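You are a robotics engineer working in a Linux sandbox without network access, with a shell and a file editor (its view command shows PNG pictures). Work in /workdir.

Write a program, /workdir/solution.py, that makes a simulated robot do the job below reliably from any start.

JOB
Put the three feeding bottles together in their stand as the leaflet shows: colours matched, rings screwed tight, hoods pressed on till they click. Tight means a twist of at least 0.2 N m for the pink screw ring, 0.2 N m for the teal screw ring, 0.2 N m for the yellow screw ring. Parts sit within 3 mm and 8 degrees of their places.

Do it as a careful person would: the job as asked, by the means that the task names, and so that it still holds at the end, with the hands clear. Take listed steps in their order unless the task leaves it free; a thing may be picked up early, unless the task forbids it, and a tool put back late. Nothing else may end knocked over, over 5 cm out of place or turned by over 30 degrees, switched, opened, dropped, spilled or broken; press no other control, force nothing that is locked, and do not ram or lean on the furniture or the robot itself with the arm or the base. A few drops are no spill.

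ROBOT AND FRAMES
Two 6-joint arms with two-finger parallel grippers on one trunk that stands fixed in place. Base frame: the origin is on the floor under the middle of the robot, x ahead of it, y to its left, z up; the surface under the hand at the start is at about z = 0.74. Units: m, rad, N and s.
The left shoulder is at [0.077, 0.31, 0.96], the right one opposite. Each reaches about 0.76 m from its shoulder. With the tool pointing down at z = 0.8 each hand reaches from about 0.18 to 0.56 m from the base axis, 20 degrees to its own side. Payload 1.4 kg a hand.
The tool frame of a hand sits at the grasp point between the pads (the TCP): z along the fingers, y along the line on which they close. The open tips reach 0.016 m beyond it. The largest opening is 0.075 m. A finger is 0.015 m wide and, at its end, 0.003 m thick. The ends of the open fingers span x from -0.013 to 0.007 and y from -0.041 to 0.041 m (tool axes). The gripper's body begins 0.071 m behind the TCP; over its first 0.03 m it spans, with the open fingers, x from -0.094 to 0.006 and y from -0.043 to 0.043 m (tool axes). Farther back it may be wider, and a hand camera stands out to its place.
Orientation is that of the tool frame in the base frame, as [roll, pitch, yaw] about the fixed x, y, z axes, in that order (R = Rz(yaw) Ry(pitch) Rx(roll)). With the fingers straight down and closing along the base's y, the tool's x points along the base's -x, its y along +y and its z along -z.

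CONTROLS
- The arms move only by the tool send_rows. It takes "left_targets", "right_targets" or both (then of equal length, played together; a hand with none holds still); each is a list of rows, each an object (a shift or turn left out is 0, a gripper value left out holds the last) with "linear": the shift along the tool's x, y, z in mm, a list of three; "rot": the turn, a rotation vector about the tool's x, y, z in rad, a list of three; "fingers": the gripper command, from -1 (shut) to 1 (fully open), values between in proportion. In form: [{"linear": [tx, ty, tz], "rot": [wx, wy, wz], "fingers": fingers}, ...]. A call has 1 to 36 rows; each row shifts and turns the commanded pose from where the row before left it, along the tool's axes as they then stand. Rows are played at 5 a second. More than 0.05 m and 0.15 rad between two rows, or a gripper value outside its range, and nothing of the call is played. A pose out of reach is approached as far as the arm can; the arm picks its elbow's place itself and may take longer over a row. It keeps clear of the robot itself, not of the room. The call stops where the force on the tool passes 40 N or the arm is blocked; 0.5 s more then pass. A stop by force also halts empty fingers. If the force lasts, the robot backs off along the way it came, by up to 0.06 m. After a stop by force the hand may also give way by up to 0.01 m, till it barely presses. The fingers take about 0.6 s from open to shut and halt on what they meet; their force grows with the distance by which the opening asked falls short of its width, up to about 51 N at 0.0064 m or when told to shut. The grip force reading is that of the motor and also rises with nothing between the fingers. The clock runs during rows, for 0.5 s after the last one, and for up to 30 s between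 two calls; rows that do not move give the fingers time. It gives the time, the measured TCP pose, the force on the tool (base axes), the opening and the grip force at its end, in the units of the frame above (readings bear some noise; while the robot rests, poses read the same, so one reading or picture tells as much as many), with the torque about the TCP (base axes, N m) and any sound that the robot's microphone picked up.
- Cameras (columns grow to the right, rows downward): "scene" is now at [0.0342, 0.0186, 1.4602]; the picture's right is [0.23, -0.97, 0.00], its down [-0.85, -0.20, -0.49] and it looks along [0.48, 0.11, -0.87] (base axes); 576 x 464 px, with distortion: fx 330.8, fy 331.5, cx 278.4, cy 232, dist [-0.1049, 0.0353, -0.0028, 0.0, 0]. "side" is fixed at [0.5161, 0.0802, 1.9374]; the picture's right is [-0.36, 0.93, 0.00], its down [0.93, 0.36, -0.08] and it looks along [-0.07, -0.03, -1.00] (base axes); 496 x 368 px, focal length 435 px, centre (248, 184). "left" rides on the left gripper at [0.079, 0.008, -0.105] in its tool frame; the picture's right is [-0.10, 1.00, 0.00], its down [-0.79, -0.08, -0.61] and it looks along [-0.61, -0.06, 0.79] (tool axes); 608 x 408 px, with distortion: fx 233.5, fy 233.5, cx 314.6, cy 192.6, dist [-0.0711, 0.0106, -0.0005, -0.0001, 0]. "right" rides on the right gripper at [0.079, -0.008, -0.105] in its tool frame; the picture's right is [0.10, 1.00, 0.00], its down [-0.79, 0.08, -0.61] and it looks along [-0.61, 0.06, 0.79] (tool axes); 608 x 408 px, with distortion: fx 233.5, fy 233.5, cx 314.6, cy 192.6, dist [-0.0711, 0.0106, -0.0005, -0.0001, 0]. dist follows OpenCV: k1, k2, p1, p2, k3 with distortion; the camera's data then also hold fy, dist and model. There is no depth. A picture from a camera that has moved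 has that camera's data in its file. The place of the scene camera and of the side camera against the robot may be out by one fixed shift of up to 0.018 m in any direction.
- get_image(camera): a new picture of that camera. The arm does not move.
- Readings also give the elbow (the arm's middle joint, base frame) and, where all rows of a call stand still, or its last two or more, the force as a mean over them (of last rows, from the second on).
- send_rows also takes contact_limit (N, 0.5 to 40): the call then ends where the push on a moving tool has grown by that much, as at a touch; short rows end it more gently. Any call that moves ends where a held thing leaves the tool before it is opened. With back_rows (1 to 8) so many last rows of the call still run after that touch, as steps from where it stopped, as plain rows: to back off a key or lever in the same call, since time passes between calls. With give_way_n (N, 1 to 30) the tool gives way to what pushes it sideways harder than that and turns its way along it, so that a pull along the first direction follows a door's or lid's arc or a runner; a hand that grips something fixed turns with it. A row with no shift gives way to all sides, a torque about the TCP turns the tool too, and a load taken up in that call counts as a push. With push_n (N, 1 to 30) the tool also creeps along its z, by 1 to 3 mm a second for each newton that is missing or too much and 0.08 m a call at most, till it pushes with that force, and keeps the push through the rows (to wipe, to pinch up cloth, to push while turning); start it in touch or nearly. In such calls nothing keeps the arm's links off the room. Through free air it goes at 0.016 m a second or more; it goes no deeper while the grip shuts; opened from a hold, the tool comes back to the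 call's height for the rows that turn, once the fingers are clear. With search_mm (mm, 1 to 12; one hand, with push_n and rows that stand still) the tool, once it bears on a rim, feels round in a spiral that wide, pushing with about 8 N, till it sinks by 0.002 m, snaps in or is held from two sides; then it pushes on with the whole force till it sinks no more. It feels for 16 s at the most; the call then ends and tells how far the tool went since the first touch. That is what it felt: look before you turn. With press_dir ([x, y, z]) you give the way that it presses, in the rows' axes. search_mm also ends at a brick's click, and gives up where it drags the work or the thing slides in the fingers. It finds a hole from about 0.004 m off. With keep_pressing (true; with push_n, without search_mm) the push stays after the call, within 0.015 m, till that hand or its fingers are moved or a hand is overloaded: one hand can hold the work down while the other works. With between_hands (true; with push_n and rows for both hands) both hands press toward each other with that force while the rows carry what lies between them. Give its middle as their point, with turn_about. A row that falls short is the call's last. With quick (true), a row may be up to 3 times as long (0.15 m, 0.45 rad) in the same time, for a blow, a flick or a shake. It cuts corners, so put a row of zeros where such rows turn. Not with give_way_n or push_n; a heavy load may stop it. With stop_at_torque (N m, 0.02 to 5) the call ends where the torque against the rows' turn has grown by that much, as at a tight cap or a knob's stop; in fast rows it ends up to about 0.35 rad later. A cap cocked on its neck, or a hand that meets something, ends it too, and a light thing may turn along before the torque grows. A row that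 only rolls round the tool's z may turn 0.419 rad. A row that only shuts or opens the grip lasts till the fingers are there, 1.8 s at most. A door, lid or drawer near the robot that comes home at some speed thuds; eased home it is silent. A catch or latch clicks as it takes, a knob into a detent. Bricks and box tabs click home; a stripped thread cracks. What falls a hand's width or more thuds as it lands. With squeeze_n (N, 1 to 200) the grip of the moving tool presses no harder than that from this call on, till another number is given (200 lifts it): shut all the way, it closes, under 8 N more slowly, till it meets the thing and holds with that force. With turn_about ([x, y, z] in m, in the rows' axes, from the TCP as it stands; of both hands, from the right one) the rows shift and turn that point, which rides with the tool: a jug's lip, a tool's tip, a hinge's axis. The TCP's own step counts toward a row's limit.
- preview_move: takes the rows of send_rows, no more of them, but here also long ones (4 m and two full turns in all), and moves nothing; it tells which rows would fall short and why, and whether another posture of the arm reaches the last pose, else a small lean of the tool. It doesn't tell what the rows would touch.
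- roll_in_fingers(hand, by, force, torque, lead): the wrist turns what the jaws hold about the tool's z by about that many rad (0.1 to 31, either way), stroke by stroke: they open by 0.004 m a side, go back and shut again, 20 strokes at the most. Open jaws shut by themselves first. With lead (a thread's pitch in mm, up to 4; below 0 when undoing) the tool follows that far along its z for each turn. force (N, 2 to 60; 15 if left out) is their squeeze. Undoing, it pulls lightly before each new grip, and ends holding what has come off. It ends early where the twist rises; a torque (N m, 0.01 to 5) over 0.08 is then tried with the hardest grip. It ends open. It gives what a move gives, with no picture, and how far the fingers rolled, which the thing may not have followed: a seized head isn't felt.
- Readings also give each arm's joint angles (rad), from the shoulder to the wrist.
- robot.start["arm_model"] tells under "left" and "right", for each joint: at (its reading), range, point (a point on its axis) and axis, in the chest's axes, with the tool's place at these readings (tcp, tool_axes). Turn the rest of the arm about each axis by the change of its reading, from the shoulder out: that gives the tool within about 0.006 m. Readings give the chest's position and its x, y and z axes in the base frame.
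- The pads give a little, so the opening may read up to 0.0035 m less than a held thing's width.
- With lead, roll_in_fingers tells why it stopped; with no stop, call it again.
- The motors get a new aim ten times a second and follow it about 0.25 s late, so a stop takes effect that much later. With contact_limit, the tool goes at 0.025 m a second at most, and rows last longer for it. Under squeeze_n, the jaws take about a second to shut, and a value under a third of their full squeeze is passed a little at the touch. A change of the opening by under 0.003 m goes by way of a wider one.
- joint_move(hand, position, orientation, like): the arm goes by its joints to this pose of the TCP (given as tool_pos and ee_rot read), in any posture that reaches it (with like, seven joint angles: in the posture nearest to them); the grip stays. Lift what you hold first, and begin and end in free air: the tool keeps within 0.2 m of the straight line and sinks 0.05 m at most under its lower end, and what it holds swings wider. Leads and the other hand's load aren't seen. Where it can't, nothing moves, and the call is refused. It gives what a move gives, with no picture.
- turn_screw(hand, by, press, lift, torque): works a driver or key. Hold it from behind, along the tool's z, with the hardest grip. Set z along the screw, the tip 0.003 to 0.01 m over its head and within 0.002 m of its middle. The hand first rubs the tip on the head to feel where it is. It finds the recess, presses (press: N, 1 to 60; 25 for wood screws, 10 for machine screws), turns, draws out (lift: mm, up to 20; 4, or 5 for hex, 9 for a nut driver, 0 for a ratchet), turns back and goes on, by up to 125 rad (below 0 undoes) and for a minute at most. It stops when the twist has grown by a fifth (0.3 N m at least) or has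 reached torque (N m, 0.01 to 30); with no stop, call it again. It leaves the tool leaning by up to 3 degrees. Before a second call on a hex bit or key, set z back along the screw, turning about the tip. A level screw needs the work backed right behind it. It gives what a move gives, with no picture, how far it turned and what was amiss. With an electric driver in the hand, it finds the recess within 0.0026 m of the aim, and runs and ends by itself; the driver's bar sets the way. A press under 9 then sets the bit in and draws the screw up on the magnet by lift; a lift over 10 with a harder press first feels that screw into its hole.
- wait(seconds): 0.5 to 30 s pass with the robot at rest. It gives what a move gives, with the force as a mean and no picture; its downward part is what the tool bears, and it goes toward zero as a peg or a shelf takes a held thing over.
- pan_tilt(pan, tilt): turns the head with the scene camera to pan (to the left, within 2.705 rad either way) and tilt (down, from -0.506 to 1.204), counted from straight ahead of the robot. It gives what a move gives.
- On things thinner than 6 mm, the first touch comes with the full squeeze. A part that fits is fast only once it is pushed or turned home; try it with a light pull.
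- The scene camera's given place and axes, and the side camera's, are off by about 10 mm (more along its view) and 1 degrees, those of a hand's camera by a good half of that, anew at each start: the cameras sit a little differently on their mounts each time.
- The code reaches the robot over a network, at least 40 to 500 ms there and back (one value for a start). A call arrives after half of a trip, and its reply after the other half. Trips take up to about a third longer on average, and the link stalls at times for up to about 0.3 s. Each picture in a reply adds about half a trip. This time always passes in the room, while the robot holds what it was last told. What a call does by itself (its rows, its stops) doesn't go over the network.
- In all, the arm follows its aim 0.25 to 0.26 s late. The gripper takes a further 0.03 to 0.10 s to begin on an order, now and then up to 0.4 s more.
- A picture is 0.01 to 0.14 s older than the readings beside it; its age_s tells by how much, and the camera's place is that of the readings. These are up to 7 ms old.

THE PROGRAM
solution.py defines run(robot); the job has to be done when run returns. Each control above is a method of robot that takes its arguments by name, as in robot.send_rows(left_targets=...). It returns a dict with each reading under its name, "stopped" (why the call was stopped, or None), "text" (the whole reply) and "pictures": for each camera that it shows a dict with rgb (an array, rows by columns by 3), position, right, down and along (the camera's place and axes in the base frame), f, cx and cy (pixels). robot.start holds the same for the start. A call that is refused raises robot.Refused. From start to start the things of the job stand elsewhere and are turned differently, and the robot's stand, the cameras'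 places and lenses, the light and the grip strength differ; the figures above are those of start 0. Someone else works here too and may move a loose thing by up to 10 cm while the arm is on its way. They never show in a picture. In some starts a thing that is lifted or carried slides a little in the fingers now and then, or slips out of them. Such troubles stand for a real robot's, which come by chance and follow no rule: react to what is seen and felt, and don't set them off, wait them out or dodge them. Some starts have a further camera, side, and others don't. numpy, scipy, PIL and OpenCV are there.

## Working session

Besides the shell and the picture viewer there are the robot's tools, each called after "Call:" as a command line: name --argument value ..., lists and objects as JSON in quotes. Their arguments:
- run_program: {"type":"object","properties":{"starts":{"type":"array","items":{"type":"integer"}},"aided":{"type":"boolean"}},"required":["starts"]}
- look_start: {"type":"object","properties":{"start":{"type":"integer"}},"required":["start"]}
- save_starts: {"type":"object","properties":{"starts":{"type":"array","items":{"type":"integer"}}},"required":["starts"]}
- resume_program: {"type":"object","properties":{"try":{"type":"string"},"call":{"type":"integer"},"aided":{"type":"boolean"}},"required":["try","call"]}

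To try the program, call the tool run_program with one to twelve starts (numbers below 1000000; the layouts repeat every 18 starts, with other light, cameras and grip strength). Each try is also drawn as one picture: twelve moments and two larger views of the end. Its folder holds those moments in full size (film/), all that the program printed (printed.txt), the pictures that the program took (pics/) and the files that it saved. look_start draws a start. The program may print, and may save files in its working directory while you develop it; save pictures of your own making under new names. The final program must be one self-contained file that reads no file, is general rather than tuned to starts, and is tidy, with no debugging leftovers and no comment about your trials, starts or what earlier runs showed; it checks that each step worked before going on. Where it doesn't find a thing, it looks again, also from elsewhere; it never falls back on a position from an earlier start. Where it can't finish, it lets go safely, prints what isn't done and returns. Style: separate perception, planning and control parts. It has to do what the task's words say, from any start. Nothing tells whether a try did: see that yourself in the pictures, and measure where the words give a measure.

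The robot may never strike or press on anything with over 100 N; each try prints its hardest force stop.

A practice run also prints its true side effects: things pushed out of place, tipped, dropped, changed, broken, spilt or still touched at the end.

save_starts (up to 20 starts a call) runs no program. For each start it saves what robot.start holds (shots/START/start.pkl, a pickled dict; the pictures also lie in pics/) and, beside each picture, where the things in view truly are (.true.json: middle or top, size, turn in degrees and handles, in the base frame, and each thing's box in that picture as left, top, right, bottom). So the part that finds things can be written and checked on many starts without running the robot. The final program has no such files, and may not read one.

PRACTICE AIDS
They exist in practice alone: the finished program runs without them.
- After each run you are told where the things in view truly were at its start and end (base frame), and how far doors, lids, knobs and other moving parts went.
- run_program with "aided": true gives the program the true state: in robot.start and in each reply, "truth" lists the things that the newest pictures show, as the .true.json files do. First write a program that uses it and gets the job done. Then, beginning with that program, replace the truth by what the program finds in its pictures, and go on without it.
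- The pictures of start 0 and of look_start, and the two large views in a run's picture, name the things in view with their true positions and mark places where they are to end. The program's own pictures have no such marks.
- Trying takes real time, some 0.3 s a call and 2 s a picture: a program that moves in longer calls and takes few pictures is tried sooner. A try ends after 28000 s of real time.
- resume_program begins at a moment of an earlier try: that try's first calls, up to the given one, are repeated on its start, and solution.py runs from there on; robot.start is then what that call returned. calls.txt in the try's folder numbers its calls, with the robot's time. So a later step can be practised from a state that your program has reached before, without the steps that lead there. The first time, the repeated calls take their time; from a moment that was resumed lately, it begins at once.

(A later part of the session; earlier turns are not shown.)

```bash
cd /workdir && cat src/e_job.py
```

```text
# ======================================================================================
# The job
# ======================================================================================

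PARKED = {"left": np.array([0.5, -0.6, 0.1, 0.9, 0, 0]), "right": np.array([0, -0.6, 0.1, 0.9, 0, 0])}
# heights over a part's resting place: clear of all, about to touch, as far as the fingers take it, and still good
Entry = namedtuple("Entry", "clear touch aim good")
ENTRIES = {kind: Entry(*np.array(heights) * MM) for kind, heights in {
    "bottle": (40, 29, -3, 5), "collar": (45, 27, 2, 14), "straw": (84, 30, 14, 24),
    "teat": (28, 15, 1, 8), "ring": (60, 17, -3, 4), "hood": (48, 6, -2, 3)}.items()}


class Job:
    TRIES = 8

    def __init__(self, robot):
        self.world = World()
        self.link = Link(robot, self.world)
        self.planner = Planner(self.world)
        self.arms = {hand: Arm(self.link, hand) for hand in HANDS}
        self.bottles = {part.colour: part for part in self.world.parts if part.kind == "bottle"}
        self.done = set()
        self.turned = dict.fromkeys(COLOURS, 0.0)
        self.failed_grasps = []
        self.hemmed_in = set()

    # ---- moving

    def go(self, arm, joints):
        other = self.arms[HANDS[arm.hand == "left"]]
        if joints is not PARKED[arm.hand]:
            self.park(other)
        if not np.isfinite(joints).all():
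            raise Trouble(f"out of the {arm.hand} arm's reach")
        arm.travel(self.planner.path(arm.hand, joints, arm.gap, arm.load))

    def park(self, arm):
        if norm(arm.tool.joints - PARKED[arm.hand]) > 0.2:
            self.go(arm, PARKED[arm.hand])

    # ---- looking

    def look(self, camera, review=()):
        """Take a picture and bring the world up to date; gives the things seen."""
        picture = self.link.picture(camera)
        return self.world.track(picture) | self.world.discover(picture, review)

    def look_at(self, arm, thing, near=None, used=()):
        points = carry(thing.pose, thing.shape.points)
        points = points[points[:, 2] > points[:, 2].max() - 0.05]
        self.go(arm, self.planner.view(arm.hand, points[:: len(points) // 15], arm.gap, arm.load, near,
                                       [thing] + self.world.parts_at(thing.pose), 0.17 + 0.03 * len(used), used))

    def inspect(self, arm, thing, near=None):
        """Look at a thing from close by, and from elsewhere if it is not seen; tells whether it was."""
        used = []
        for _ in range(3):
            self.look_at(arm, thing, near, used)
            before = thing.pose
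            if thing in self.look(arm.hand, [thing]):
                if norm(thing.position - before[:3, 3]) < 0.012:
                    return True
            used.append(self.world.cameras[arm.hand].position)
        return False

    def overview(self):
        """Look at the whole table with the head's camera."""
        for arm in self.arms.values():
            self.park(arm)
        return self.look("scene")

    def sweep(self, arm, spots, until=lambda: False):
        """Look down at spots of the table from high up."""
        for spot in spots:
            if until():
                break
            points = spot + revolve([(0.05, 0.03), (0.11, 0.03)], np.arange(8) * np.pi / 4)
            self.go(arm, self.planner.view(arm.hand, points, arm.gap, subject=self.world.things, distance=0.33))
            self.look(arm.hand, [part for part in self.world.parts if part.kind in ("straw", "collar")])

    def tour(self, until=lambda: False):
        """Look at every region of the table with the hands' cameras."""
        table, half = self.world.table
        for hand, side in (("right", -1), ("left", 1)):
            spots = np.array([(-0.7, 0.05), (-0.2, 0.05), (-0.1, 0.4), (-0.1, 0.7), (-0.65, 0.75), (-0.65, 0.45)])
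            self.sweep(self.arms[hand], carry(table, np.c_[spots * half * (1, side), np.zeros(len(spots))]), until)

    def survey(self):
        """Raise the arms out of the way, learn how the cameras sit, and find everything."""
        world = self.world
        for arm in self.arms.values():
            arm.synchronise()
            arm.travel(densify(np.array([arm.tool.joints, PARKED[arm.hand]]), 0.025))
        self.link.call("pan_tilt", pan=0.2, tilt=1.0)
        scene = self.link.picture("scene")
        world.find_table(scene)
        world.find_leaflet(scene)
        world.discover(scene)
        for arm, opening in product(self.arms.values(), (0.038, 0.056, 0.075)):
            arm.open(opening)
            world.measure(self.link.picture(arm.hand), world.grippers[arm.hand])
        self.tour()
        world.find_table(scene)
        world.find_leaflet(scene)
        self.tour(lambda: all(thing.times_seen > 1 for thing in world.things if thing is not world.leaflet))

    def find(self, things):
        """Look everywhere for things that are lost."""
        def all_found():
            return not any(thing.lost for thing in things)

        for thing in things:
            thing.may_have_fallen |= thing.lost
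        self.overview()
        self.tour(all_found)

    # ---- taking and setting down

    def seat_of(self, kind, colour):
        """Where a part comes to rest when it is put on, before it is screwed or pressed home."""
        if kind == "bottle":
            return self.world.well(colour)
        height = {"ring": RING_ON_THREAD, "hood": HOOD_ON_RING}.get(kind, SEATS[kind])
        bottle = self.bottles[colour].pose if self.bottles[colour].parent is self.world.stand else self.world.well(colour)
        return shift(bottle[:3, 3] + height * Z) @ spin(Z, yaw_of(self.world.stand.pose))

    def holder(self, part):
        return next((arm for arm in self.arms.values() if arm.load is part), None)

    def route(self, part, colour):
        return Route(self.planner, part, self.seat_of(part.kind, colour), "early" if part in self.hemmed_in else "now")

    def pick(self, part, colour):
        """Take a part with whichever hand serves best; gives that arm."""
        pick = self.route(part, colour).best_pick(self.failed_grasps)
        for _ in range(3):
            arm = self.arms[pick.hand or min(HANDS, key=lambda hand: norm(part.position - ARM_BASE[hand]))]
            part.loosen(part.spread((2, 2, 0), (0, 0, 2)))
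            if not self.inspect(arm, part, None if pick.hand is None else part.pose @ pick.grasp):
                part.misses += 2
                raise Trouble(f"the {part} is not where it was")
            pick = self.route(part, colour).best_pick(self.failed_grasps, arm.hand)
            if pick.hand == arm.hand:
                break
        else:
            raise Trouble(f"no way to take the {part}")
        arm.open(pick.site.opening * MM)
        before = part.pose
        hover = np.clip(carry(before, part.shape.points)[:, 2].max() - (before @ pick.grasp)[2, 3] + 0.022, 0.025, 0.055)
        self.go(arm, arm.tool.solve(backed_off(before @ pick.grasp, hover)))
        self.look(arm.hand)
        if norm(part.position - before[:3, 3]) > 5 * MM:
            raise Trouble(f"the {part} has moved")
        self.close_on(arm, part, pick)
        arm.glide(backed_off(arm.tool.pose, 0.03), learn=False)
        self.look(arm.hand)
        return arm

    def close_on(self, arm, part, pick):
        target, site = part.pose @ pick.grasp, pick.site
        arm.settle(backed_off(target, 0.016), site.contact, tries=2)
        arm.settle(target, site.contact, tries=3)
        arm.grip(SQUEEZE[part.kind])
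        if abs(arm.gap / MM + 1 - site.width) > max(5, 0.2 * site.width):
            self.failed_grasps.append(target)
            arm.open(site.opening * MM)
            arm.glide(backed_off(target, 0.04), learn=False)
            part.loosen(part.spread((6, 6, 1), (1, 1, 6)))
            part.may_have_fallen = True
            raise Trouble(f"the fingers did not close well on the {part}")
        part.place(arm.tool, site.squared(inv(arm.tool.pose) @ part.pose), (0.7, 0.4, 0.7),
                   3 if part.kind in ("collar", "straw") else 0.7, site.contact)
        arm.load, arm.site = part, site

    def hover(self, arm, goal, height):
        """Carry the load to a height over its goal, and look at how it lies in the fingers."""
        self.go(arm, arm.tool.solve(shift(height * Z) @ goal @ inv(arm.load.local)))
        self.look(arm.hand)

    @staticmethod
    def carrying(arm, goal, height=0.0):
        """The tool pose that holds the load at a height over a goal."""
        return shift(height * Z) @ goal @ inv(arm.load.local)

    def let_go(self, arm):
        arm.open(arm.site.opening * MM)
        arm.glide(backed_off(arm.tool.pose, 0.03), speed=6 * MM, learn=False)

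    def set_down(self, arm, goal):
        """Put the load on the table."""
        part = arm.load
        self.hover(arm, goal, 0.03)
        arm.settle(self.carrying(arm, goal, 6 * MM), tries=2)
        arm.glide(self.carrying(arm, goal, -1 * MM), speed=2 * MM, learn=False)
        part.place(None, shift((part.position - goal[:3, 3]) * (1, 1, 0)) @ goal, (4, 4, 1), 4)
        self.let_go(arm)

    # ---- putting parts on

    def lower(self, arm, goal):
        """Lower the load straight into its seat, circling a little if it catches."""
        part, entry = arm.load, ENTRIES[arm.load.kind]
        arm.settle(self.carrying(arm, goal, entry.touch), carry(part.local, part.shape.points[:, 2].min() * Z)[0])
        arm.glide(self.carrying(arm, goal, entry.aim), speed=2.5 * MM, learn=False)
        if part.position[2] - goal[2, 3] > entry.good:
            height = part.position[2] - goal[2, 3] - 4 * MM
            circle = shift(revolve([(3 * MM, 0)], np.arange(9) * np.pi / 4)) @ self.carrying(arm, goal, height)
            arm.glide(*circle, self.carrying(arm, goal, entry.aim), speed=2.5 * MM, learn=False)

    def slip_over(self, arm, goal):
        """Hook one side of a collar over the neck, draw it in against the neck, then level and lower it."""
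        entry, underside = ENTRIES["collar"], 20 * MM * Z
        side = np.sign((goal[:3, 1] @ arm.tool.pose[:3, 2]) or 1)

        def hooked(degrees, aside, height):
            tipped = about(underside, spin(X, -side * degrees * DEG))
            return self.carrying(arm, goal @ shift(side * aside * MM * Y) @ tipped, entry.touch + height * MM)

        arm.settle(hooked(14, 4, 9), arm.site.contact)
        arm.glide(hooked(14, 4, 0), hooked(14, -2, 0), hooked(0, -1, -5), self.carrying(arm, goal, entry.aim),
                  speed=2.5 * MM, learn=False)

    def put_on(self, arm, colour, goal):
        """Take the load into its seat, and feel by its height whether it got there."""
        part, entry = arm.load, ENTRIES[arm.load.kind]
        turn = inv(self.seat_of(part.kind, colour)) @ goal
        self.hover(arm, goal, entry.clear)
        moved, goal = goal[:3, 3], self.seat_of(part.kind, colour) @ turn
        if norm(goal[:3, 3] - moved) > 8 * MM:
            raise Trouble("the stand has moved")
        (self.slip_over if part.kind == "collar" else self.lower)(arm, goal)
        if part.position[2] - goal[2, 3] > entry.good:
            arm.glide(self.carrying(arm, goal, entry.clear), learn=False)
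            self.doubt_stand(colour)
            raise Trouble(f"the {part} did not go down into its seat")
        if part.kind == "hood":
            self.press_home(arm, goal)
        parent = self.world.stand if part.kind == "bottle" else self.bottles[colour]
        sunk = shift((SEATS["hood"] - HOOD_ON_RING) * (part.kind == "hood") * Z)
        part.place(parent, inv(parent.pose) @ sunk @ goal, 0.6, (0.3, 0.3, 6))
        self.doubt_stand(colour)
        self.let_go(arm)

    def doubt_stand(self, colour):
        """Work on a bottle may shift it in its well, and the stand on the table."""
        stand, bottle = self.world.stand, self.bottles[colour]
        stand.loosen(stand.spread((0.7, 0.7, 0), (0, 0, 0.3)))
        if bottle.parent is stand:
            bottle.loosen(bottle.spread((0.6, 0.6, 0), 0))

    def press_home(self, arm, goal):
        """Press a hood down, harder and harder, till it clicks."""
        pose, arm.heard, force = self.carrying(arm, goal, -3 * MM), "", 0
        limit = press_limit(arm.tool.joints[None])[0]
        for wanted in np.minimum((6, 9, 12, 16), limit):
            arm.push([pose] * 4, np.linspace(force, wanted, 4)[:, None] * -Z, goal[:3, 3])
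            force = wanted
            if "snap" in arm.heard or "click" in arm.heard:
                break
        arm.push([pose] * 4, np.linspace(force, 0, 4)[:, None] * -Z, goal[:3, 3])
        if "snap" not in arm.heard and "click" not in arm.heard:
            arm.glide(self.carrying(arm, goal, ENTRIES["hood"].clear), learn=False)
            raise Trouble(f"the {arm.load} did not click")

    def check_seated(self, arm, part, colour):
        """Look whether a part sits straight and fully down; if it does not, its step is to be done again."""
        used, askew = [], []
        while len(used) < 3 and len(askew) < 2:
            self.look_at(arm, part, arm.tool.pose, used)
            picture = self.link.picture(arm.hand)
            self.world.track(picture, leave_out=[part])
            seen, pose = self.world.seen_askew(picture, part)
            if seen and pose is None:
                return
            askew += [pose] if seen else []
            used.append(picture.camera.position)
        if askew:
            part.place(None, askew[-1], 2.5, 5)
        else:
            seat = part.parent, part.local
            part.lose()
            self.find([part])
            if not part.known:
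                part.place(*seat, 0.6, (0.3, 0.3, 6))
                return
        self.done.discard((part.kind, colour))
        raise Trouble(f"the {part} is not in its seat")

    # ---- screwing

    def grip_to_turn(self, part, angle, press):
        """Grip a ring or hood where it can best be turned; gives the arm, its pose and the stroke."""
        strokes = [self.planner.stroke(hand, part, abs(angle), press) for hand in HANDS]
        stroke = max(strokes, key=lambda stroke: stroke.merit - 0.3 * norm(self.arms[stroke.hand].tool.position - part.position))
        if stroke.start is None:
            raise Trouble(f"no way to turn the {part}")
        arm, site = self.arms[stroke.hand], SITES[part.kind][0]
        start = spin(Z, -stroke.angle * (angle < 0)) @ stroke.start
        arm.open(STROKE_OPENING)
        self.go(arm, arm.tool.solve(shift(part.position + 0.03 * Z) @ start))
        self.look(arm.hand)
        pose = shift(part.position) @ start
        arm.settle(pose, site.contact)
        arm.grip(200)
        if abs(arm.gap / MM + 1 - site.width) > 3:
            arm.open(STROKE_OPENING)
            raise Trouble(f"the fingers did not close well on the {part}")
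        return arm, pose, stroke

    def twist(self, part, angle, press):
        """One stroke of up to an angle, clockwise if positive; gives the angle turned and whether the twist grew tight.

        The bottle is loose in its well. It is pressed down to keep it from turning along, and
        where the arm cannot press hard it is also leant against the wall of the well.
        """
        arm, pose, stroke = self.grip_to_turn(part, angle, press)
        centre, floor = part.position, part.position * (1, 1, 0) + (TABLE + 6 * MM) * Z
        leaning = press > 5 and stroke.press < 0.9 * press
        way = (self.world.stand.pose @ spin(Z, (135 if part.colour == "pink" else 45) * DEG))[:3, 0] * leaning
        force = 2.2 * way - stroke.press * Z

        def held(turn, lean):
            sunk = THREAD_PITCH * turn / (2 * np.pi) * (press > 5)
            leant = about(floor + 0.0264 * way, spin(np.cross(Z, way), 6.5 * DEG * lean))
            return leant @ shift(-sunk * Z) @ about(centre, spin(Z, -turn)) @ pose

        shares = np.linspace(0, 1, 6)
        phases = [(lean, -3 * lean * Z) for lean in shares if leaning] + [(1, force * share) for share in shares[1:]]
        stopped = arm.push([held(0, lean) for lean, _ in phases], [push for _, push in phases], centre)
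        if not stopped:
            turns = np.linspace(0, np.sign(angle) * stroke.angle, 2 + int(stroke.angle / (6 * DEG)))
            stopped = arm.push([held(turn, 1) for turn in turns], [force] * len(turns), centre, stop_at_torque=TIGHT)
        turned = np.sign(angle) * (wrap(-np.sign(angle) * yaw_of(arm.tool.pose @ inv(held(0, 1))) - 2.5) + 2.5)
        arm.push([held(turned, lean) for lean, _ in phases[::-1]] + [held(turned, 0)],
                 [push * (not stopped) for _, push in phases[::-1]] + [0 * Z], centre)
        arm.open(STROKE_OPENING)
        arm.glide(backed_off(arm.tool.pose, 0.022), speed=6 * MM, learn=False)
        self.doubt_stand(part.colour)
        return turned, "torque" in (stopped or "")

    def handle_turn(self, colour, doubt):
        """Look how far a bottle's handles stand turned, anticlockwise, from the line of the stand."""
        collar = self.world.part("collar", colour)
        arm = min(self.arms.values(), key=lambda arm: norm(arm.tool.position - collar.position))
        collar.loosen(collar.spread(0, (0, 0, doubt)))
        used = []
        for _ in range(3):
            picture = self.link.picture(arm.hand)
            self.world.track(picture, leave_out=[collar])
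            if self.world.find_turn(picture, collar):
                break
            used.append(picture.camera.position)
            self.look_at(arm, collar, arm.tool.pose, used[1:])
        return wrap(yaw_of(collar.pose) - yaw_of(self.world.stand.pose), np.pi)

    def screw(self, ring):
        """Turn a ring down its thread until the twist is high, or until it takes the held-down bottle along."""
        colour, handles = ring.colour, self.handle_turn(ring.colour, 2)
        for _ in range(30):
            left = THREAD_TURN - self.turned[colour]
            last = left < 50 * DEG
            turned, tight = self.twist(ring, *((max(left + 8 * DEG, 20 * DEG), 27) if last else (left - 35 * DEG, 16)))
            before, handles = handles, self.handle_turn(colour, 10)
            along = wrap(before - handles - 75 * DEG, np.pi) + 75 * DEG
            self.turned[colour] += turned - along
            sunk = THREAD_PITCH * min(self.turned[colour], THREAD_TURN) / (2 * np.pi)
            ring.place(ring.parent, shift((RING_ON_THREAD - sunk) * Z), 0.3, 0)
            if last and (tight or along > 5 * DEG):
                return
        raise Trouble(f"the {ring} does not get tight")

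    def align_handles(self, grip):
        """Turn a whole bottle, by its tight ring or its hood, until the handles are in line."""
        for _ in range(5):
            off = self.handle_turn(grip.colour, 5)
            if abs(off) < 3.5 * DEG:
                return
            self.twist(grip, off, 1)
        raise Trouble(f"the {grip.colour} handles are not in line")

    # ---- the steps

    def assemble(self, part, colour):
        """Do one step on one bottle, from whatever state it is in."""
        for _ in range(4):
            if part.rides_on(self.world.stand):
                break
            arm = self.holder(part) or self.pick(part, colour)
            goal, final = self.route(part, colour).best_goal(arm.hand, arm.site)
            if final:
                self.aim(arm, colour, goal)
                goal, final = self.route(part, colour).best_goal(arm.hand, arm.site)
            if final:
                self.put_on(arm, colour, goal)
                self.check_seated(arm, part, colour)
            else:
                self.set_down(arm, goal)
        if not part.rides_on(self.world.stand):
            raise Trouble(f"the {part} is still on the table")
        if part.kind == "ring":
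            self.screw(part)
            self.align_handles(part)
        self.done.add((part.kind, colour))

    def aim(self, arm, colour, goal):
        """Look at the seat past the load, from close to where the arm will work."""
        bottle, stand, used = self.bottles[colour], self.world.stand, []
        near = self.carrying(arm, goal, ENTRIES[arm.load.kind].clear)
        for _ in range(3):
            before = self.world.well(colour)[:3, 3]
            points = before + revolve([(0.03, -0.039 if arm.load is bottle else 0.055)], np.arange(12) * np.pi / 6)
            self.go(arm, self.planner.view(arm.hand, points, arm.gap, arm.load, near, self.world.parts_at(shift(before)),
                                           0.17 + 0.03 * len(used), used))
            seen = self.look(arm.hand)
            if (stand in seen or bottle in seen - {arm.load}) and norm(self.world.well(colour)[:3, 3] - before) < 0.012:
                return
            used.append(self.world.cameras[arm.hand].position)
        stand.misses += 2
        raise Trouble("the stand is not where it was")

    def next_task(self, kind, colours, tries):
        """The part and the bottle to go on with; like parts are shared out so that they travel least."""
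        for colour in colours:
            for part in self.world.parts_at(self.world.well(colour)):
                if part.kind == kind:
                    return part, colour
        parts = [part for part in self.world.parts if part.kind == kind and part.known and not part.rides_on(self.world.stand)]
        held = [part for part in parts if part.parent is not None]
        pairs = [(part, colour) for part in held or parts for colour in colours if part.colour == colour or part.colour not in COLOURS]
        if not pairs:
            raise Trouble(f"no {kind} is to be seen")
        if held or len(pairs) == 1:
            return min(pairs, key=lambda pair: norm(pair[0].position - self.world.well(pair[1])[:3, 3]))
        costs = {pair: min(self.route(*pair).best_pick(self.failed_grasps).cost, 99) for pair in pairs}
        count = min(len(parts), len(colours))
        plans = [list(zip(some, order)) for some in permutations(parts, count) for order in permutations(colours, count)]
        plan = min(plans, key=lambda plan: sum(costs.get(pair, 999) for pair in plan))
        return min(plan, key=lambda pair: costs.get(pair, 999) + 10 * tries[kind, pair[1]])

    def put_aside(self, arm):
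        """Set the load down wherever that is easiest."""
        self.set_down(arm, self.planner.nearest_rest(arm.hand, arm.load, arm.site.opening * MM))

    def bring_forward(self, part):
        """Move a part to a handier place if the standing bottles would later bar the way to it."""
        colour = part.colour if part.colour in COLOURS else "teal"
        later = Route(self.planner, part, self.seat_of(part.kind, colour), "later").best_pick().cost
        self.hemmed_in = {part}
        for _ in range(4 * (later > 25 and self.route(part, colour).best_pick().cost < later - 12)):
            try:
                arm = self.holder(part) or self.pick(part, colour)
                self.set_down(arm, self.route(part, colour).best_goal(arm.hand, arm.site)[0])
                break
            except Trouble as trouble:
                print(f"Bringing the {part} forward: {trouble}")
        self.hemmed_in = set()

    def prepare(self, kind, colours):
        """Free the hands of other parts, and find what a step needs."""
        for arm in self.arms.values():
            if arm.load and (arm.load.kind != kind or arm.load.colour in set(COLOURS) - set(colours)):
                self.put_aside(arm)
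        needed = [thing for thing in self.world.things if thing.kind in (kind, "stand") and thing.parent is None]
        if any(thing.misses > 1 or not thing.known for thing in needed):
            self.find(needed)

    def work(self):
        """Go on with the earliest step that is not done, until none is left or its bottle is given up."""
        self.survey()
        for part in self.world.parts:
            if part.known and part.kind != "bottle":
                self.bring_forward(part)
        tries = Counter()
        while todo := [(kind, colour) for kind in STEPS for colour in COLOURS
                       if (kind, colour) not in self.done and max(tries[step, colour] for step in STEPS) < self.TRIES]:
            kind, colour = todo[0]
            colours = [other for step, other in todo if step == kind]
            try:
                self.prepare(kind, colours)
                part, colour = self.next_task(kind, colours, tries)
                self.assemble(part, colour)
            except Trouble as trouble:
                print(f"The {kind} of the {colour} bottle: {trouble}")
                tries[kind, colour] += 1

    def finish(self):
        """Put down whatever is still held, take the hands away, and say what is left undone."""
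        for arm in self.arms.values():
            try:
                if arm.load:
                    self.put_aside(arm)
                arm.open(Arm.WIDEST)
                self.park(arm)
            except Trouble as trouble:
                print(f"The {arm.hand} arm stays where it is: {trouble}")
        left = [f"{kind} of the {colour} bottle" for kind in STEPS for colour in COLOURS if (kind, colour) not in self.done]
        print("Not done: " + ", ".join(left) if left else "All three bottles are put together.")


def run(robot):
    job = Job(robot)
    try:
        job.work()
    except Trouble as trouble:
        print(trouble)
    job.finish()
```

```bash
cd /workdir && cat src/c_plan.py
```

```text
# ======================================================================================
# Planning: collisions
# ======================================================================================

def lattice(xs, ys, zs, step):
    return np.array(list(product(*(np.linspace(a, b, 1 + int(np.ceil((b - a) / step))) for a, b in (xs, ys, zs)))))


def finger_section(z):
    """Back, front and thickness of a finger at a depth along the tool's z, all in millimetres."""
    depths, *columns = np.array(FINGER[::-1]).T
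    return [np.interp(z, depths, column) for column in columns]


def hand_cloud():
    """Points on the shut gripper, and the way each one goes as it opens."""
    finger = np.concatenate([lattice((back, front), (0, thickness), (z, z), 16)
                             for z in (16, 12, 6, 0, -7, -15, -24, -31, -38, -46, -54)
                             for back, front, thickness in [finger_section(z)]])
    body = np.concatenate([lattice((-94, 6), (-46, 46), (-70, -70), 20), lattice((20, 60), (-10, 10), (-104, -104), 20),
                           lattice((-9, 15), (-16, 16), (-18, 8), 16) + CAMERA_AT,
                           revolve([(33, z) for z in (-90, -112, -135)], np.arange(8) * np.pi / 4) - 44 * X])
    sides = np.repeat([0.5, -0.5, 0], [len(finger), len(finger), len(body)])
    return np.r_[finger, finger * (1, -1, 1), body] * MM, sides[:, None] * Y


HAND_CLOUD, HAND_OPENING = hand_cloud()
WRIST_CLOUD = lattice((-35, 110), (-42, 42), (-38, 100), 45) * MM
FOREARM_CLOUD = lattice((60, 210), (-38, 38), (20, 20), 38) * MM
ROOMY = 26 * MM


class Terrain:
    """A height map of all that stands still, widened step by step to give rough distances."""

    CELL = 2 * MM
    CORNER = np.array([-0.05, -0.75])
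    SIZE = np.array([600, 925])
    WIDENINGS = (1, 1, 2, 3, 5)
    DISTANCES = np.float32([-1, 1 * MM, 3 * MM, 6 * MM, 11 * MM, 19 * MM])
    TRUNK = block((-50, 165), (-500, 500), (0, 850)).points * MM

    def __init__(self, world, leave_out=(), towers=None):
        """With towers, the bottles are taken to stand in their wells already, up to that height."""
        table, half = world.table
        solids = [carry(table, block((-1, 1), (side * half[1], side * 1.5), (0, 2)).points) for side in (-1, 1)]
        for thing in world.things:
            if thing.known and thing not in leave_out and not isinstance(thing.parent, Tool):
                solids += np.split(carry(thing.pose, thing.shape.points), thing.shape.starts[1:-1])
        if towers:
            solids += [world.well(colour)[:3, 3] * (1, 1, 0) + solid([(0.03, towers)]).points for colour in COLOURS]
        levels = [np.full(self.SIZE, TABLE, np.float32)]
        for points in sorted(solids + [self.TRUNK], key=lambda points: points[:, 2].max()):
            cells = ((points[:, :2] - self.CORNER) / self.CELL * 16).astype(np.int32)[:, ::-1]
            cv2.fillConvexPoly(levels[0], cv2.convexHull(cells), max(points[:, 2].max(), TABLE), shift=4)
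        for cells in self.WIDENINGS:
            disc = np.hypot(*np.ogrid[-cells:cells + 1, -cells:cells + 1]) < cells + 0.3
            levels.append(cv2.dilate(levels[-1], disc.view(np.uint8)))
        self.levels = np.stack(levels, -1)

    def heights(self, points):
        cells = np.clip((points[..., :2] - self.CORNER) / self.CELL + 0.5, 0, self.SIZE - 1).astype(np.int32)
        return self.levels[cells[..., 0], cells[..., 1]]

    def clearance(self, points, upward=1.0):
        """The least distance of each cloud of points from the terrain; headroom counts upward times."""
        headroom = (points[..., 2:].astype(np.float32) - self.heights(points)).min(-2)
        return np.minimum(np.maximum(upward * headroom, self.DISTANCES).min(-1), ROOMY)


# ======================================================================================
# Planning: ways to hold each part
# ======================================================================================

@dataclass(frozen=True)
class Site:
    """A place on a part at which the fingers may close, in millimetres and degrees."""
    at: tuple
    width: float
    opening: float
    tip: float
    cost: float = 0.0
    seat_tilt: float = -1.0
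    turn: float = 0.0
    roll: float = 0.0
    floored: bool = False

    @property
    def contact(self):
        """The site as seen from the tool."""
        return np.array([-2, 0, 16 - self.tip]) * MM

    @property
    def frame(self):
        return shift(np.array(self.at) * MM) @ spin(Z, self.turn * DEG) @ spin(X, self.roll * DEG)

    def squared(self, pose):
        """A part's pose from the tool once the pads have centred it and turned it square to themselves."""
        site = pose @ self.frame
        squaring = about(site[:3, 3], small_move(np.r_[0, 0, 0, np.cross(site[:3, 1], Y)]))
        return shift(-site[1, 3] * Y) @ squaring @ pose

    def grasp(self, tilt):
        """The tool's pose on the part. Its tips pass the site by tip; if floored, they go no lower when tilted."""
        corners = np.array([(x, 0, z) for z, *xs, _ in FINGER[:3] for x in xs]) * MM - self.contact
        lift = self.floored * max((corners @ (np.sin(tilt), 0, np.cos(tilt))).max() - self.tip * MM, 0)
        ahead = self.floored * 2.5 * MM * np.sin(tilt)
        return self.frame @ shift((ahead, 0, lift)) @ spin(Y, -tilt) @ DOWN @ shift(-self.contact)

    def fouls(self, points):
        """Whether points of the part, given from the tool, meet the gripper anywhere but at the pads."""
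        x, y, z = points.T / MM
        back, front, thickness = finger_section(z)
        beside = (abs(y) > self.width / 2 + 2) & (abs(y) < self.opening / 2 + thickness + 2)
        return (((beside | (z < -48)) & (z < 17.5) & (x > back - 1.5) & (x < front + 1.5)).any()
                or norm(points / MM - CAMERA_AT).min() < 22)


SITES = {
    "bottle": [Site((0, 0, 26), 55, 75, tip=16, seat_tilt=100),
               Site((0, 0, 52), 42.6, 66, tip=8, cost=2, seat_tilt=100, floored=True)],
    "collar": [*(Site((0, 0, 23.5), 56, 75, tip=8, cost=abs(turn) / 30, seat_tilt=60, turn=turn)
                 for turn in range(-30, 31, 15)),
               *(Site((48, 0, 17), 8, 30, tip=8, cost=4, turn=turn) for turn in (0, 180)),
               *(Site((radius * np.cos(angle * DEG), radius * np.sin(angle * DEG), 23.5), width, 26, tip=6, cost=3,
                      turn=angle + side, roll=roll) for angle in (45, 68, 90, 112, 135) for side in (-90, 90)
                 for roll, radius, width in ((-90, 25, 7), (0, 24, 9), (90, 25, 7)))],
    "straw": [Site((0, 0, 30), 41.4, 62, tip=10, seat_tilt=100),
              Site((0, 0, 30), 41.4, 52, tip=7, cost=2, seat_tilt=100),
              Site((0, 0, 37), 26.5, 42, tip=4, cost=4, floored=True),
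              *(Site((0, 0, height), 6.8, 26, tip=6, cost=cost) for height, cost in ((6, 3), (-5, 4))),
              *(Site((0, 11, 30), 21, 38, tip=5, cost=4, turn=90 + roll, roll=roll) for roll in (-90, 90))],
    "teat": [Site((0, 0, -8.5), 35.6, 58, tip=7.5, seat_tilt=66, floored=True),
             Site((0, 0, 12.5), 12.4, 36, tip=6, cost=3, floored=True)],
    "ring": [Site((0, 0, -0.5), 56.6, 75, tip=6, seat_tilt=48, floored=True),
             Site((0, 0, -0.5), 56.6, 66, tip=6, cost=2, seat_tilt=48, floored=True)],
    "hood": [Site((0, 0, -8), 54, 75, tip=10, seat_tilt=42, floored=True),
             Site((0, 0, 6), 52.6, 75, tip=10, cost=2, floored=True)],
}
SQUEEZE = {"bottle": 40, "collar": 40, "straw": 15, "teat": 12, "ring": 30, "hood": 30}


def symmetries(kind):
    """The turns that leave a part looking the same."""
    return spin(Z, np.linspace(0, 2 * np.pi, 2 if kind == "collar" else 48, endpoint=False))


Holds = namedtuple("Holds", "sites poses costs seatable")


@lru_cache(None)
def holds(kind):
    """All holds on a kind of part; poses[hold, turn] runs over the part's symmetries."""
    mix = np.random.default_rng(0)
    body = np.concatenate([mix.dirichlet(np.full(len(piece.points), 1 / len(piece.points)), 400) @ piece.points
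                           for piece in SHAPES[kind].pieces])
    found = [(site, site.grasp(tilt * DEG), site.cost + (tilt / 60) ** 2, abs(tilt) <= site.seat_tilt)
             for site in SITES[kind] for tilt in range(-132, 133, 12 if site.roll or site.cost > 2.5 and kind == "collar" else 6)]
    sites, poses, costs, seatable = zip(*[hold for hold in found if not hold[0].fouls(carry(inv(hold[1]), body))])
    return Holds(sites, symmetries(kind) @ np.array(poses)[:, None], np.array(costs), np.array(seatable))


# ======================================================================================
# Planning: grasps, relays, views and paths
# ======================================================================================

class Trouble(Exception):
    """A step did not work out; the job looks again and tries anew."""


def backed_off(tools, distance):
    """Tool pose(s) raised in the plane of the pads."""
    way = Z - tools[..., 2, 1, None] * tools[..., :3, 1]
    return shift(distance * way / norm(way)[..., None]) @ tools


def posture_cost(joints):
    """Grows toward the ends of the joints, a straight elbow and a locked wrist; infinite past them."""
    spare = np.minimum(joints - JOINT_LOW, JOINT_HIGH - joints).min(-1)
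    bend, side = joints[..., 2] - STRAIGHT_ELBOW, abs(joints[..., 4])
    cost = (2 * ramp(spare, 0.3, 0.05) ** 2 + 4 * ramp(bend, 0.6, 0.15) ** 2 + 3 * ramp(side, 0.3, 1.4) ** 2
            + 0.15 * joints[..., 5] ** 2 + 3 * ramp(joints[..., 1], -0.3, -0.9))
    return np.where((spare > 0.05) & (bend > 0.15) & (side < 1.4) & (abs(joints[..., 0]) < 1.45), cost, np.inf)


def densify(joints, step):
    way = np.r_[0, np.cumsum(abs(np.diff(joints, axis=0)).max(1))]
    return resample(joints, way, np.linspace(0, way[-1], 2 + int(way[-1] / step)))


def press_limit(joints):
    """How hard an arm can press down before its command leads it so far that it counts as blocked."""
    tools = link_frames(joints)[:, -1, :3, 3]
    led = link_frames(joints + yielding(joints, tools, -15 * Z))[:, -1, :3, 3]
    return 15 * GREATEST_LEAD / norm(led - tools)


GREATEST_LEAD = 0.085
STROKE_OPENING = 0.07
Stroke = namedtuple("Stroke", "merit hand start angle press")


class Planner:
    def __init__(self, world):
        self.world = world
        self.random = np.random.default_rng(1)

    def clearance(self, terrain, hand, joints, gap, upward=1.0, load=None):
        """How far the arm, with its load, stays from everything else at each of several postures."""
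        frames = self.world.tools[hand].frames(joints)
        gripper = carry(frames[:, 6], HAND_CLOUD + np.reshape(gap, (-1, 1, 1)) * HAND_OPENING)
        clouds = [gripper, carry(frames[:, 3], WRIST_CLOUD), carry(frames[:, 2], FOREARM_CLOUD)]
        if load is not None:
            clouds.append(carry(frames[:, 6] @ load.local, load.shape.points[:: 1 + len(load.shape.points) // 120]))
        other = self.world.tools[HANDS[hand == "left"]]
        own, others = frames[:, 2:, None, :3, 3], other.frames(other.joints)[:, :3, 3]
        from_self = np.minimum(norm(own - others).min((1, 2)) - 0.15, frames[:, 3:, 0, 3].min(1) - 0.11)
        return np.minimum(terrain.clearance(np.concatenate(clouds, 1), upward), from_self)

    def costs(self, terrain, hand, tools, gaps):
        """What it costs to bring the open fingers to each tool pose and away again."""
        solve, layout = self.world.tools[hand].solve, tools.shape[:-2]
        tools, gaps = tools.reshape(-1, 4, 4), np.broadcast_to(gaps, layout).ravel()
        out = np.where((abs(tools[:, 2, 1]) < 0.75) & (tools[:, 2, 2] < 0.2), 6 * tools[:, 2, 1] ** 2, np.inf)
        for weight, distance in ((1.0, 0.0), (0.3, 0.03)):
            chosen = np.flatnonzero(np.isfinite(out))
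            joints = solve(backed_off(tools[chosen], distance))
            out[chosen] += weight * posture_cost(joints)
            joints, chosen = joints[np.isfinite(out[chosen])], chosen[np.isfinite(out[chosen])]
            for first in range(0, len(chosen), 500):
                batch = slice(first, first + 500)
                room = self.clearance(terrain, hand, joints[batch], gaps[chosen[batch]], upward=4.0)
                out[chosen[batch]] += np.where(room > 2 * MM, weight * 1.5 * (ROOMY / np.maximum(room, MM) - 1), np.inf)
        return out.reshape(layout)

    def relay_poses(self, terrain, part, rests):
        """Poses in which a part could be set down on free table, to be taken up anew."""
        def free(points, level):
            return (terrain.heights(points)[..., level] < TABLE + MM) & (self.world.inside_table(points) > 0.015)

        spots = lattice((0.24, 0.62), (-0.4, 0.75), (TABLE, TABLE), 0.012)
        spots = spots[free(spots, 5)]
        around = revolve([(radius, 0) for radius in (0.04, 0.055, 0.07, 0.09)], np.arange(24) * np.pi / 12)
        merits = free(spots[:, None] + around, 2).mean(1) - np.maximum(*(norm(spots - base) for base in ARM_BASE.values()))
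        poses = []
        for tilt, *_ in rests:
            yaws = np.arange(0, 360 if tilt else 360 / len(symmetries(part.kind)), 45)
            for rest in spin(Z, yaws * DEG) @ spin(X, tilt * DEG):
                points = carry(rest, part.shape.points)
                merit = np.where(free(spots[:, None] + points[:: len(points) // 60], 4).all(1), merits, -np.inf)
                for _ in range(3 if len(yaws) > 1 else 6):
                    if np.isfinite(merit.max()):
                        spot = spots[np.argmax(merit)]
                        poses.append(shift(spot - points[:, 2].min() * Z) @ rest)
                        merit[norm(spots - spot) < 0.09] = -np.inf
        return np.reshape(poses, (-1, 4, 4))

    def nearest_rest(self, hand, part, gap):
        """The pose on free table in which a held part is most easily set down."""
        terrain = Terrain(self.world)
        poses = combine(self.relay_poses(terrain, part, RESTS[part.kind]), symmetries(part.kind))
        costs = self.costs(terrain, hand, poses @ inv(part.local), gap)
        if not np.isfinite(costs).any():
            raise Trouble(f"no place to put the {part}")
        return poses[np.argmin(costs + 5 * tilt_of(poses))]

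    def open_view(self, hand, load):
        """Where a hand's camera shows neither its own gripper nor its load."""
        camera, gripper = self.world.cameras[hand], self.world.grippers[hand]
        hidden = (~camera.picture.valid).astype(np.uint8)
        for thing in filter(None, (gripper, load)):
            for patch in sketch(camera.picture, thing.shape, None, inv(camera.local) @ thing.local):
                cv2.fillConvexPoly(hidden, patch.pixels.astype(np.int32), 1)
        hidden[[0, -1]] = hidden[:, [0, -1]] = 1
        return ~grow(hidden.view(bool), 10)

    def view(self, hand, points, gap, load=None, near=None, subject=(), distance=0.17, used=()):
        """Joints at which a hand's camera sees points from a distance: near a tool pose, away from the eyes used."""
        tool, camera, uniform = self.world.tools[hand], self.world.cameras[hand], self.random.uniform
        centre, count = points.mean(0), 1500
        heading = np.arctan2(*(centre - ARM_BASE[hand])[1::-1])
        tools = (shift(centre + uniform((-0.17, -0.17, distance - 0.15), (0.17, 0.17, distance + 0.03), (count, 3)))
                 @ spin(Z, heading + uniform(-2, 2, count)) @ spin(Y, uniform(-1.1, 0.3, count))
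                 @ spin(X, uniform(-0.5, 0.5, count)) @ DOWN)
        if near is not None:
            tools = np.r_[tools, shift(uniform((-0.08, -0.08, 0.01), (0.08, 0.08, 0.13), (count, 3))) @ near
                          @ spin(X, uniform(-0.3, 0.3, count)) @ spin(Y, uniform(-0.3, 0.3, count))]
        joints = tool.solve(tools)
        costs = 0.15 * posture_cost(joints) + (0.5 * norm(joints - tool.joints) if near is None
                                               else 2 * norm(joints - np.nan_to_num(tool.solve(near))))
        tools, joints, costs = (values[np.isfinite(costs)] for values in (tools, joints, costs))
        eyes = (tools @ camera.local)[:, None, :3, 3]
        shown = pick_pixels(self.open_view(hand, load), camera.picture.to_pixels(carry(inv(tools @ camera.local), points)))
        rays = points + np.linspace(0.05, 0.8, 16)[:, None, None, None] * (eyes - points)
        shown &= (rays[..., 2] > Terrain(self.world, subject).heights(rays)[..., 0]).all(0)
        costs += 8 * (1 - shown.mean(1)) + 3 * abs(norm(eyes[:, 0] - centre) / distance - 1)
        for eye in used:
            costs += 3 * ramp(norm(eyes[:, 0] - eye), 0.12, 0.02)
        best = np.argsort(costs)[:400]
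        room = self.clearance(Terrain(self.world), hand, joints[best], gap, load=load)
        if not (room > 0.018).any():
            raise Trouble("no free view")
        return joints[best[room > 0.018][0]]

    def path(self, hand, goal, gap, load=None):
        """Closely spaced joints from here to a goal: straight if that is free, else up, across and down."""
        tool, terrain = self.world.tools[hand], Terrain(self.world)

        def climb(joints, height, drift):
            pose = tool.frames(joints)[-1]
            rises = np.arange(0, height - pose[2, 3], 0.015)[1:, None]
            steps = tool.solve(shift(rises * Z + ramp(rises, 0.03, 0.12) * drift) @ pose)
            return np.vstack([joints, np.clip(steps[np.isfinite(steps).all(1)], JOINT_LOW + 0.06, JOINT_HIGH - 0.06)])

        best = np.inf, np.inf, None
        for trial in range(70):
            height = 0.76 + 0.025 * trial if trial < 14 else self.random.uniform(0.85, 1.12)
            drifts = self.random.normal((-0.02, 0, 0), (0.05, 0.05, 0), (2, 3)) * (trial >= 14)
            joints = densify(np.r_[climb(tool.joints, height, drifts[0]), climb(goal, height, drifts[1])[::-1]], 0.025)
            room = self.clearance(terrain, hand, joints, gap, load=load)
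            way = np.r_[0, np.cumsum(norm(np.diff(tool.frames(joints)[:, -1, :3, 3], axis=0)))]
            lack = (np.minimum(ROOMY, np.minimum(room[0] + 0.3 * way, room[-1] + 0.3 * (way[-1] - way))) - room).max()
            best = min(best, (way[-1] + 50 * lack, lack, joints), key=lambda tried: tried[0])
            if best[1] < (3 if trial < 14 else 8) * MM:
                break
        if best[1] > 21 * MM:
            raise Trouble("no free path")
        return best[2]

    def stroke(self, hand, ring, angle, press):
        """The best tool poses for turning a ring or hood clockwise by up to an angle, and how hard the arm can press there."""
        options, tool = holds(ring.kind), self.world.tools[hand]
        usable = options.seatable & np.array([site is SITES[ring.kind][0] for site in options.sites])
        tools = shift(ring.position) @ options.poses[usable, ::-1]
        costs = self.costs(Terrain(self.world, self.world.parts_at(ring.pose)), hand, tools, STROKE_OPENING)
        strength = np.zeros(costs.shape)
        strength[costs < 12] = press_limit(tool.solve(tools[costs < 12]))
        step, best = 2 * np.pi / tools.shape[1], Stroke(-np.inf, hand, None, 0, 0)
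        weakest, dearest = strength, costs
        for steps in range(1, 1 + min(int(np.ceil(angle / step)), 26)):
            jump = norm(tool.solve(np.roll(tools, -steps, 1)) - tool.solve(np.roll(tools, 1 - steps, 1))) > 0.45
            weakest = np.minimum(weakest, np.roll(strength, -steps, 1)) * ~jump
            dearest = np.maximum(dearest, np.roll(costs, -steps, 1))
            turn = min(steps * step, angle)
            merit = np.where(weakest > 0, np.log(turn) + 3 * np.minimum(weakest / press, 1) - 0.08 * dearest, -np.inf)
            index = np.unravel_index(np.argmax(merit), merit.shape)
            if merit[index] > best.merit:
                best = Stroke(merit[index], hand, shift(-ring.position) @ tools[index], turn, min(weakest[index], press))
        return best


Pick = namedtuple("Pick", "cost hand site grasp")


class Route:
    """The cheapest way of a part to its seat: straight there, or set down on the table and taken anew."""

    RELAY_COST = 5.0
    SKEWS = [(x * DEG, z * DEG) for x in range(-30, 31, 10) for z in range(-30, 31, 10) if 0 < np.hypot(x, z) < 33]

    def __init__(self, planner, part, seat, when="now"):
        """When is "now", "later" (once the earlier steps are done) or "early" (to a relay that will be in reach later)."""
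        self.planner, self.part, self.seat, self.holds = planner, part, seat, holds(part.kind)
        world, self.early = planner.world, when == "early"
        gone = [part] + [other for other in world.parts if when == "later" and STEPS.index(other.kind) < STEPS.index(part.kind)]
        towers = None if when == "now" else max(seat[2, 3] + part.shape.points[:, 2].max(), TABLE + 0.13)
        self.around_relays = Terrain(world, gone, towers)
        self.terrain = Terrain(world, gone) if self.early else self.around_relays
        self.around_seat = Terrain(world, gone + world.parts_at(seat))
        self.gaps = np.array([[site.opening * MM] for site in self.holds.sites])
        self.seating = {hand: self._reach(self.around_seat, hand, seat[None], self.holds.seatable)[0] for hand in HANDS}

    def _reach(self, terrain, hand, poses, wanted=slice(None), stride=1):
        """The cost of each hold on the part at each of its poses."""
        out = np.full((len(poses), len(self.gaps)), np.inf)
        tools = poses[:, None, None] @ self.holds.poses[wanted, ::stride]
        out[:, wanted] = self.planner.costs(terrain, hand, tools, self.gaps[wanted]).min(2)
        return out

    @cached_property
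    def relays(self):
        """The relay poses, the cost from each to the seat, and for each hand the cost onward from each hold."""
        poses = self.planner.relay_poses(self.around_relays, self.part, usual_rests(self.part.kind))
        reach = {hand: self._reach(self.around_relays, hand, poses, stride=1 if self.part.kind == "collar" else 3)
                 for hand in HANDS}
        onward = self.seating
        for _ in range(2):
            rest = self.RELAY_COST + np.min([(reach[hand] + self.holds.costs + onward[hand]).min(1) for hand in HANDS], 0)
            onward = {hand: np.vstack([self.seating[hand], reach[hand] + rest[:, None]]).min(0) for hand in HANDS}
        if self.early:
            onward = {hand: (reach[hand] + rest[:, None]).min(0, initial=np.inf) for hand in HANDS}
        return poses, rest, onward

    def picks(self, skews, failed=()):
        """For each hand and skew: the grasps, and what it costs to take the part with each where it lies."""
        contacts = np.array([[site.contact] for site in self.holds.sites])
        for hand, (x, z) in product(HANDS, skews):
            if norm(self.part.position - ARM_BASE[hand]) < 0.85:
                grasps = self.holds.poses @ about(contacts, spin(X, x) @ spin(Z, z))
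                tools = self.part.pose @ grasps
                costs = self.planner.costs(self.terrain, hand, tools, self.gaps) + self.holds.costs[:, None] + 20 * np.hypot(x, z)
                for tool in failed:
                    costs += 4 * ramp(np.linalg.norm(tools - tool, axis=(2, 3)), 0.7, 0.2)
                yield hand, grasps, costs

    def best_pick(self, failed=(), ready=None):
        def cheapest(onward):
            found = [Pick(np.inf, None, None, None)]
            for hand, grasps, costs in picks:
                total = costs + onward[hand][:, None] - 2 * (hand == ready)
                index = np.unravel_index(np.argmin(total), total.shape)
                found.append(Pick(total[index], hand, self.holds.sites[index[0]], grasps[index]))
            return min(found, key=lambda pick: pick.cost)

        def easiest():
            return min((costs.min() for *_, costs in picks), default=np.inf)

        picks = list(self.picks([(0, 0)], failed))
        if easiest() > 11:
            picks += self.picks(self.SKEWS, failed)
        direct = cheapest(self.seating)
        return cheapest(self.relays[2]) if self.early or direct.cost > easiest() + self.RELAY_COST + 2 else direct

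    def best_goal(self, hand, site):
        """Where to take the part as it lies in the hand: a pose, and whether that is its seat."""
        def cheapest(terrain, poses, extra):
            poses = poses[:, None] @ symmetries(self.part.kind)
            costs = self.planner.costs(terrain, hand, poses @ inv(self.part.local), site.opening * MM) + extra
            return (costs.min(), poses.reshape(-1, 4, 4)[np.argmin(costs)]) if costs.size else (np.inf, None)

        fit_to_seat = site.seat_tilt > 0 and np.pi - tilt_of(self.part.local) < (site.seat_tilt + 10) * DEG
        seated = cheapest(self.around_seat, self.seat[None], 0 if fit_to_seat and not self.early else np.inf)
        relayed = cheapest(self.terrain, self.relays[0], self.relays[1][:, None]) if seated[0] > self.RELAY_COST + 2 else seated
        if min(seated[0], relayed[0]) == np.inf:
            raise Trouble(f"no place to put the {self.part}")
        return (seated[1], True) if seated[0] <= relayed[0] else (relayed[1], False)
```

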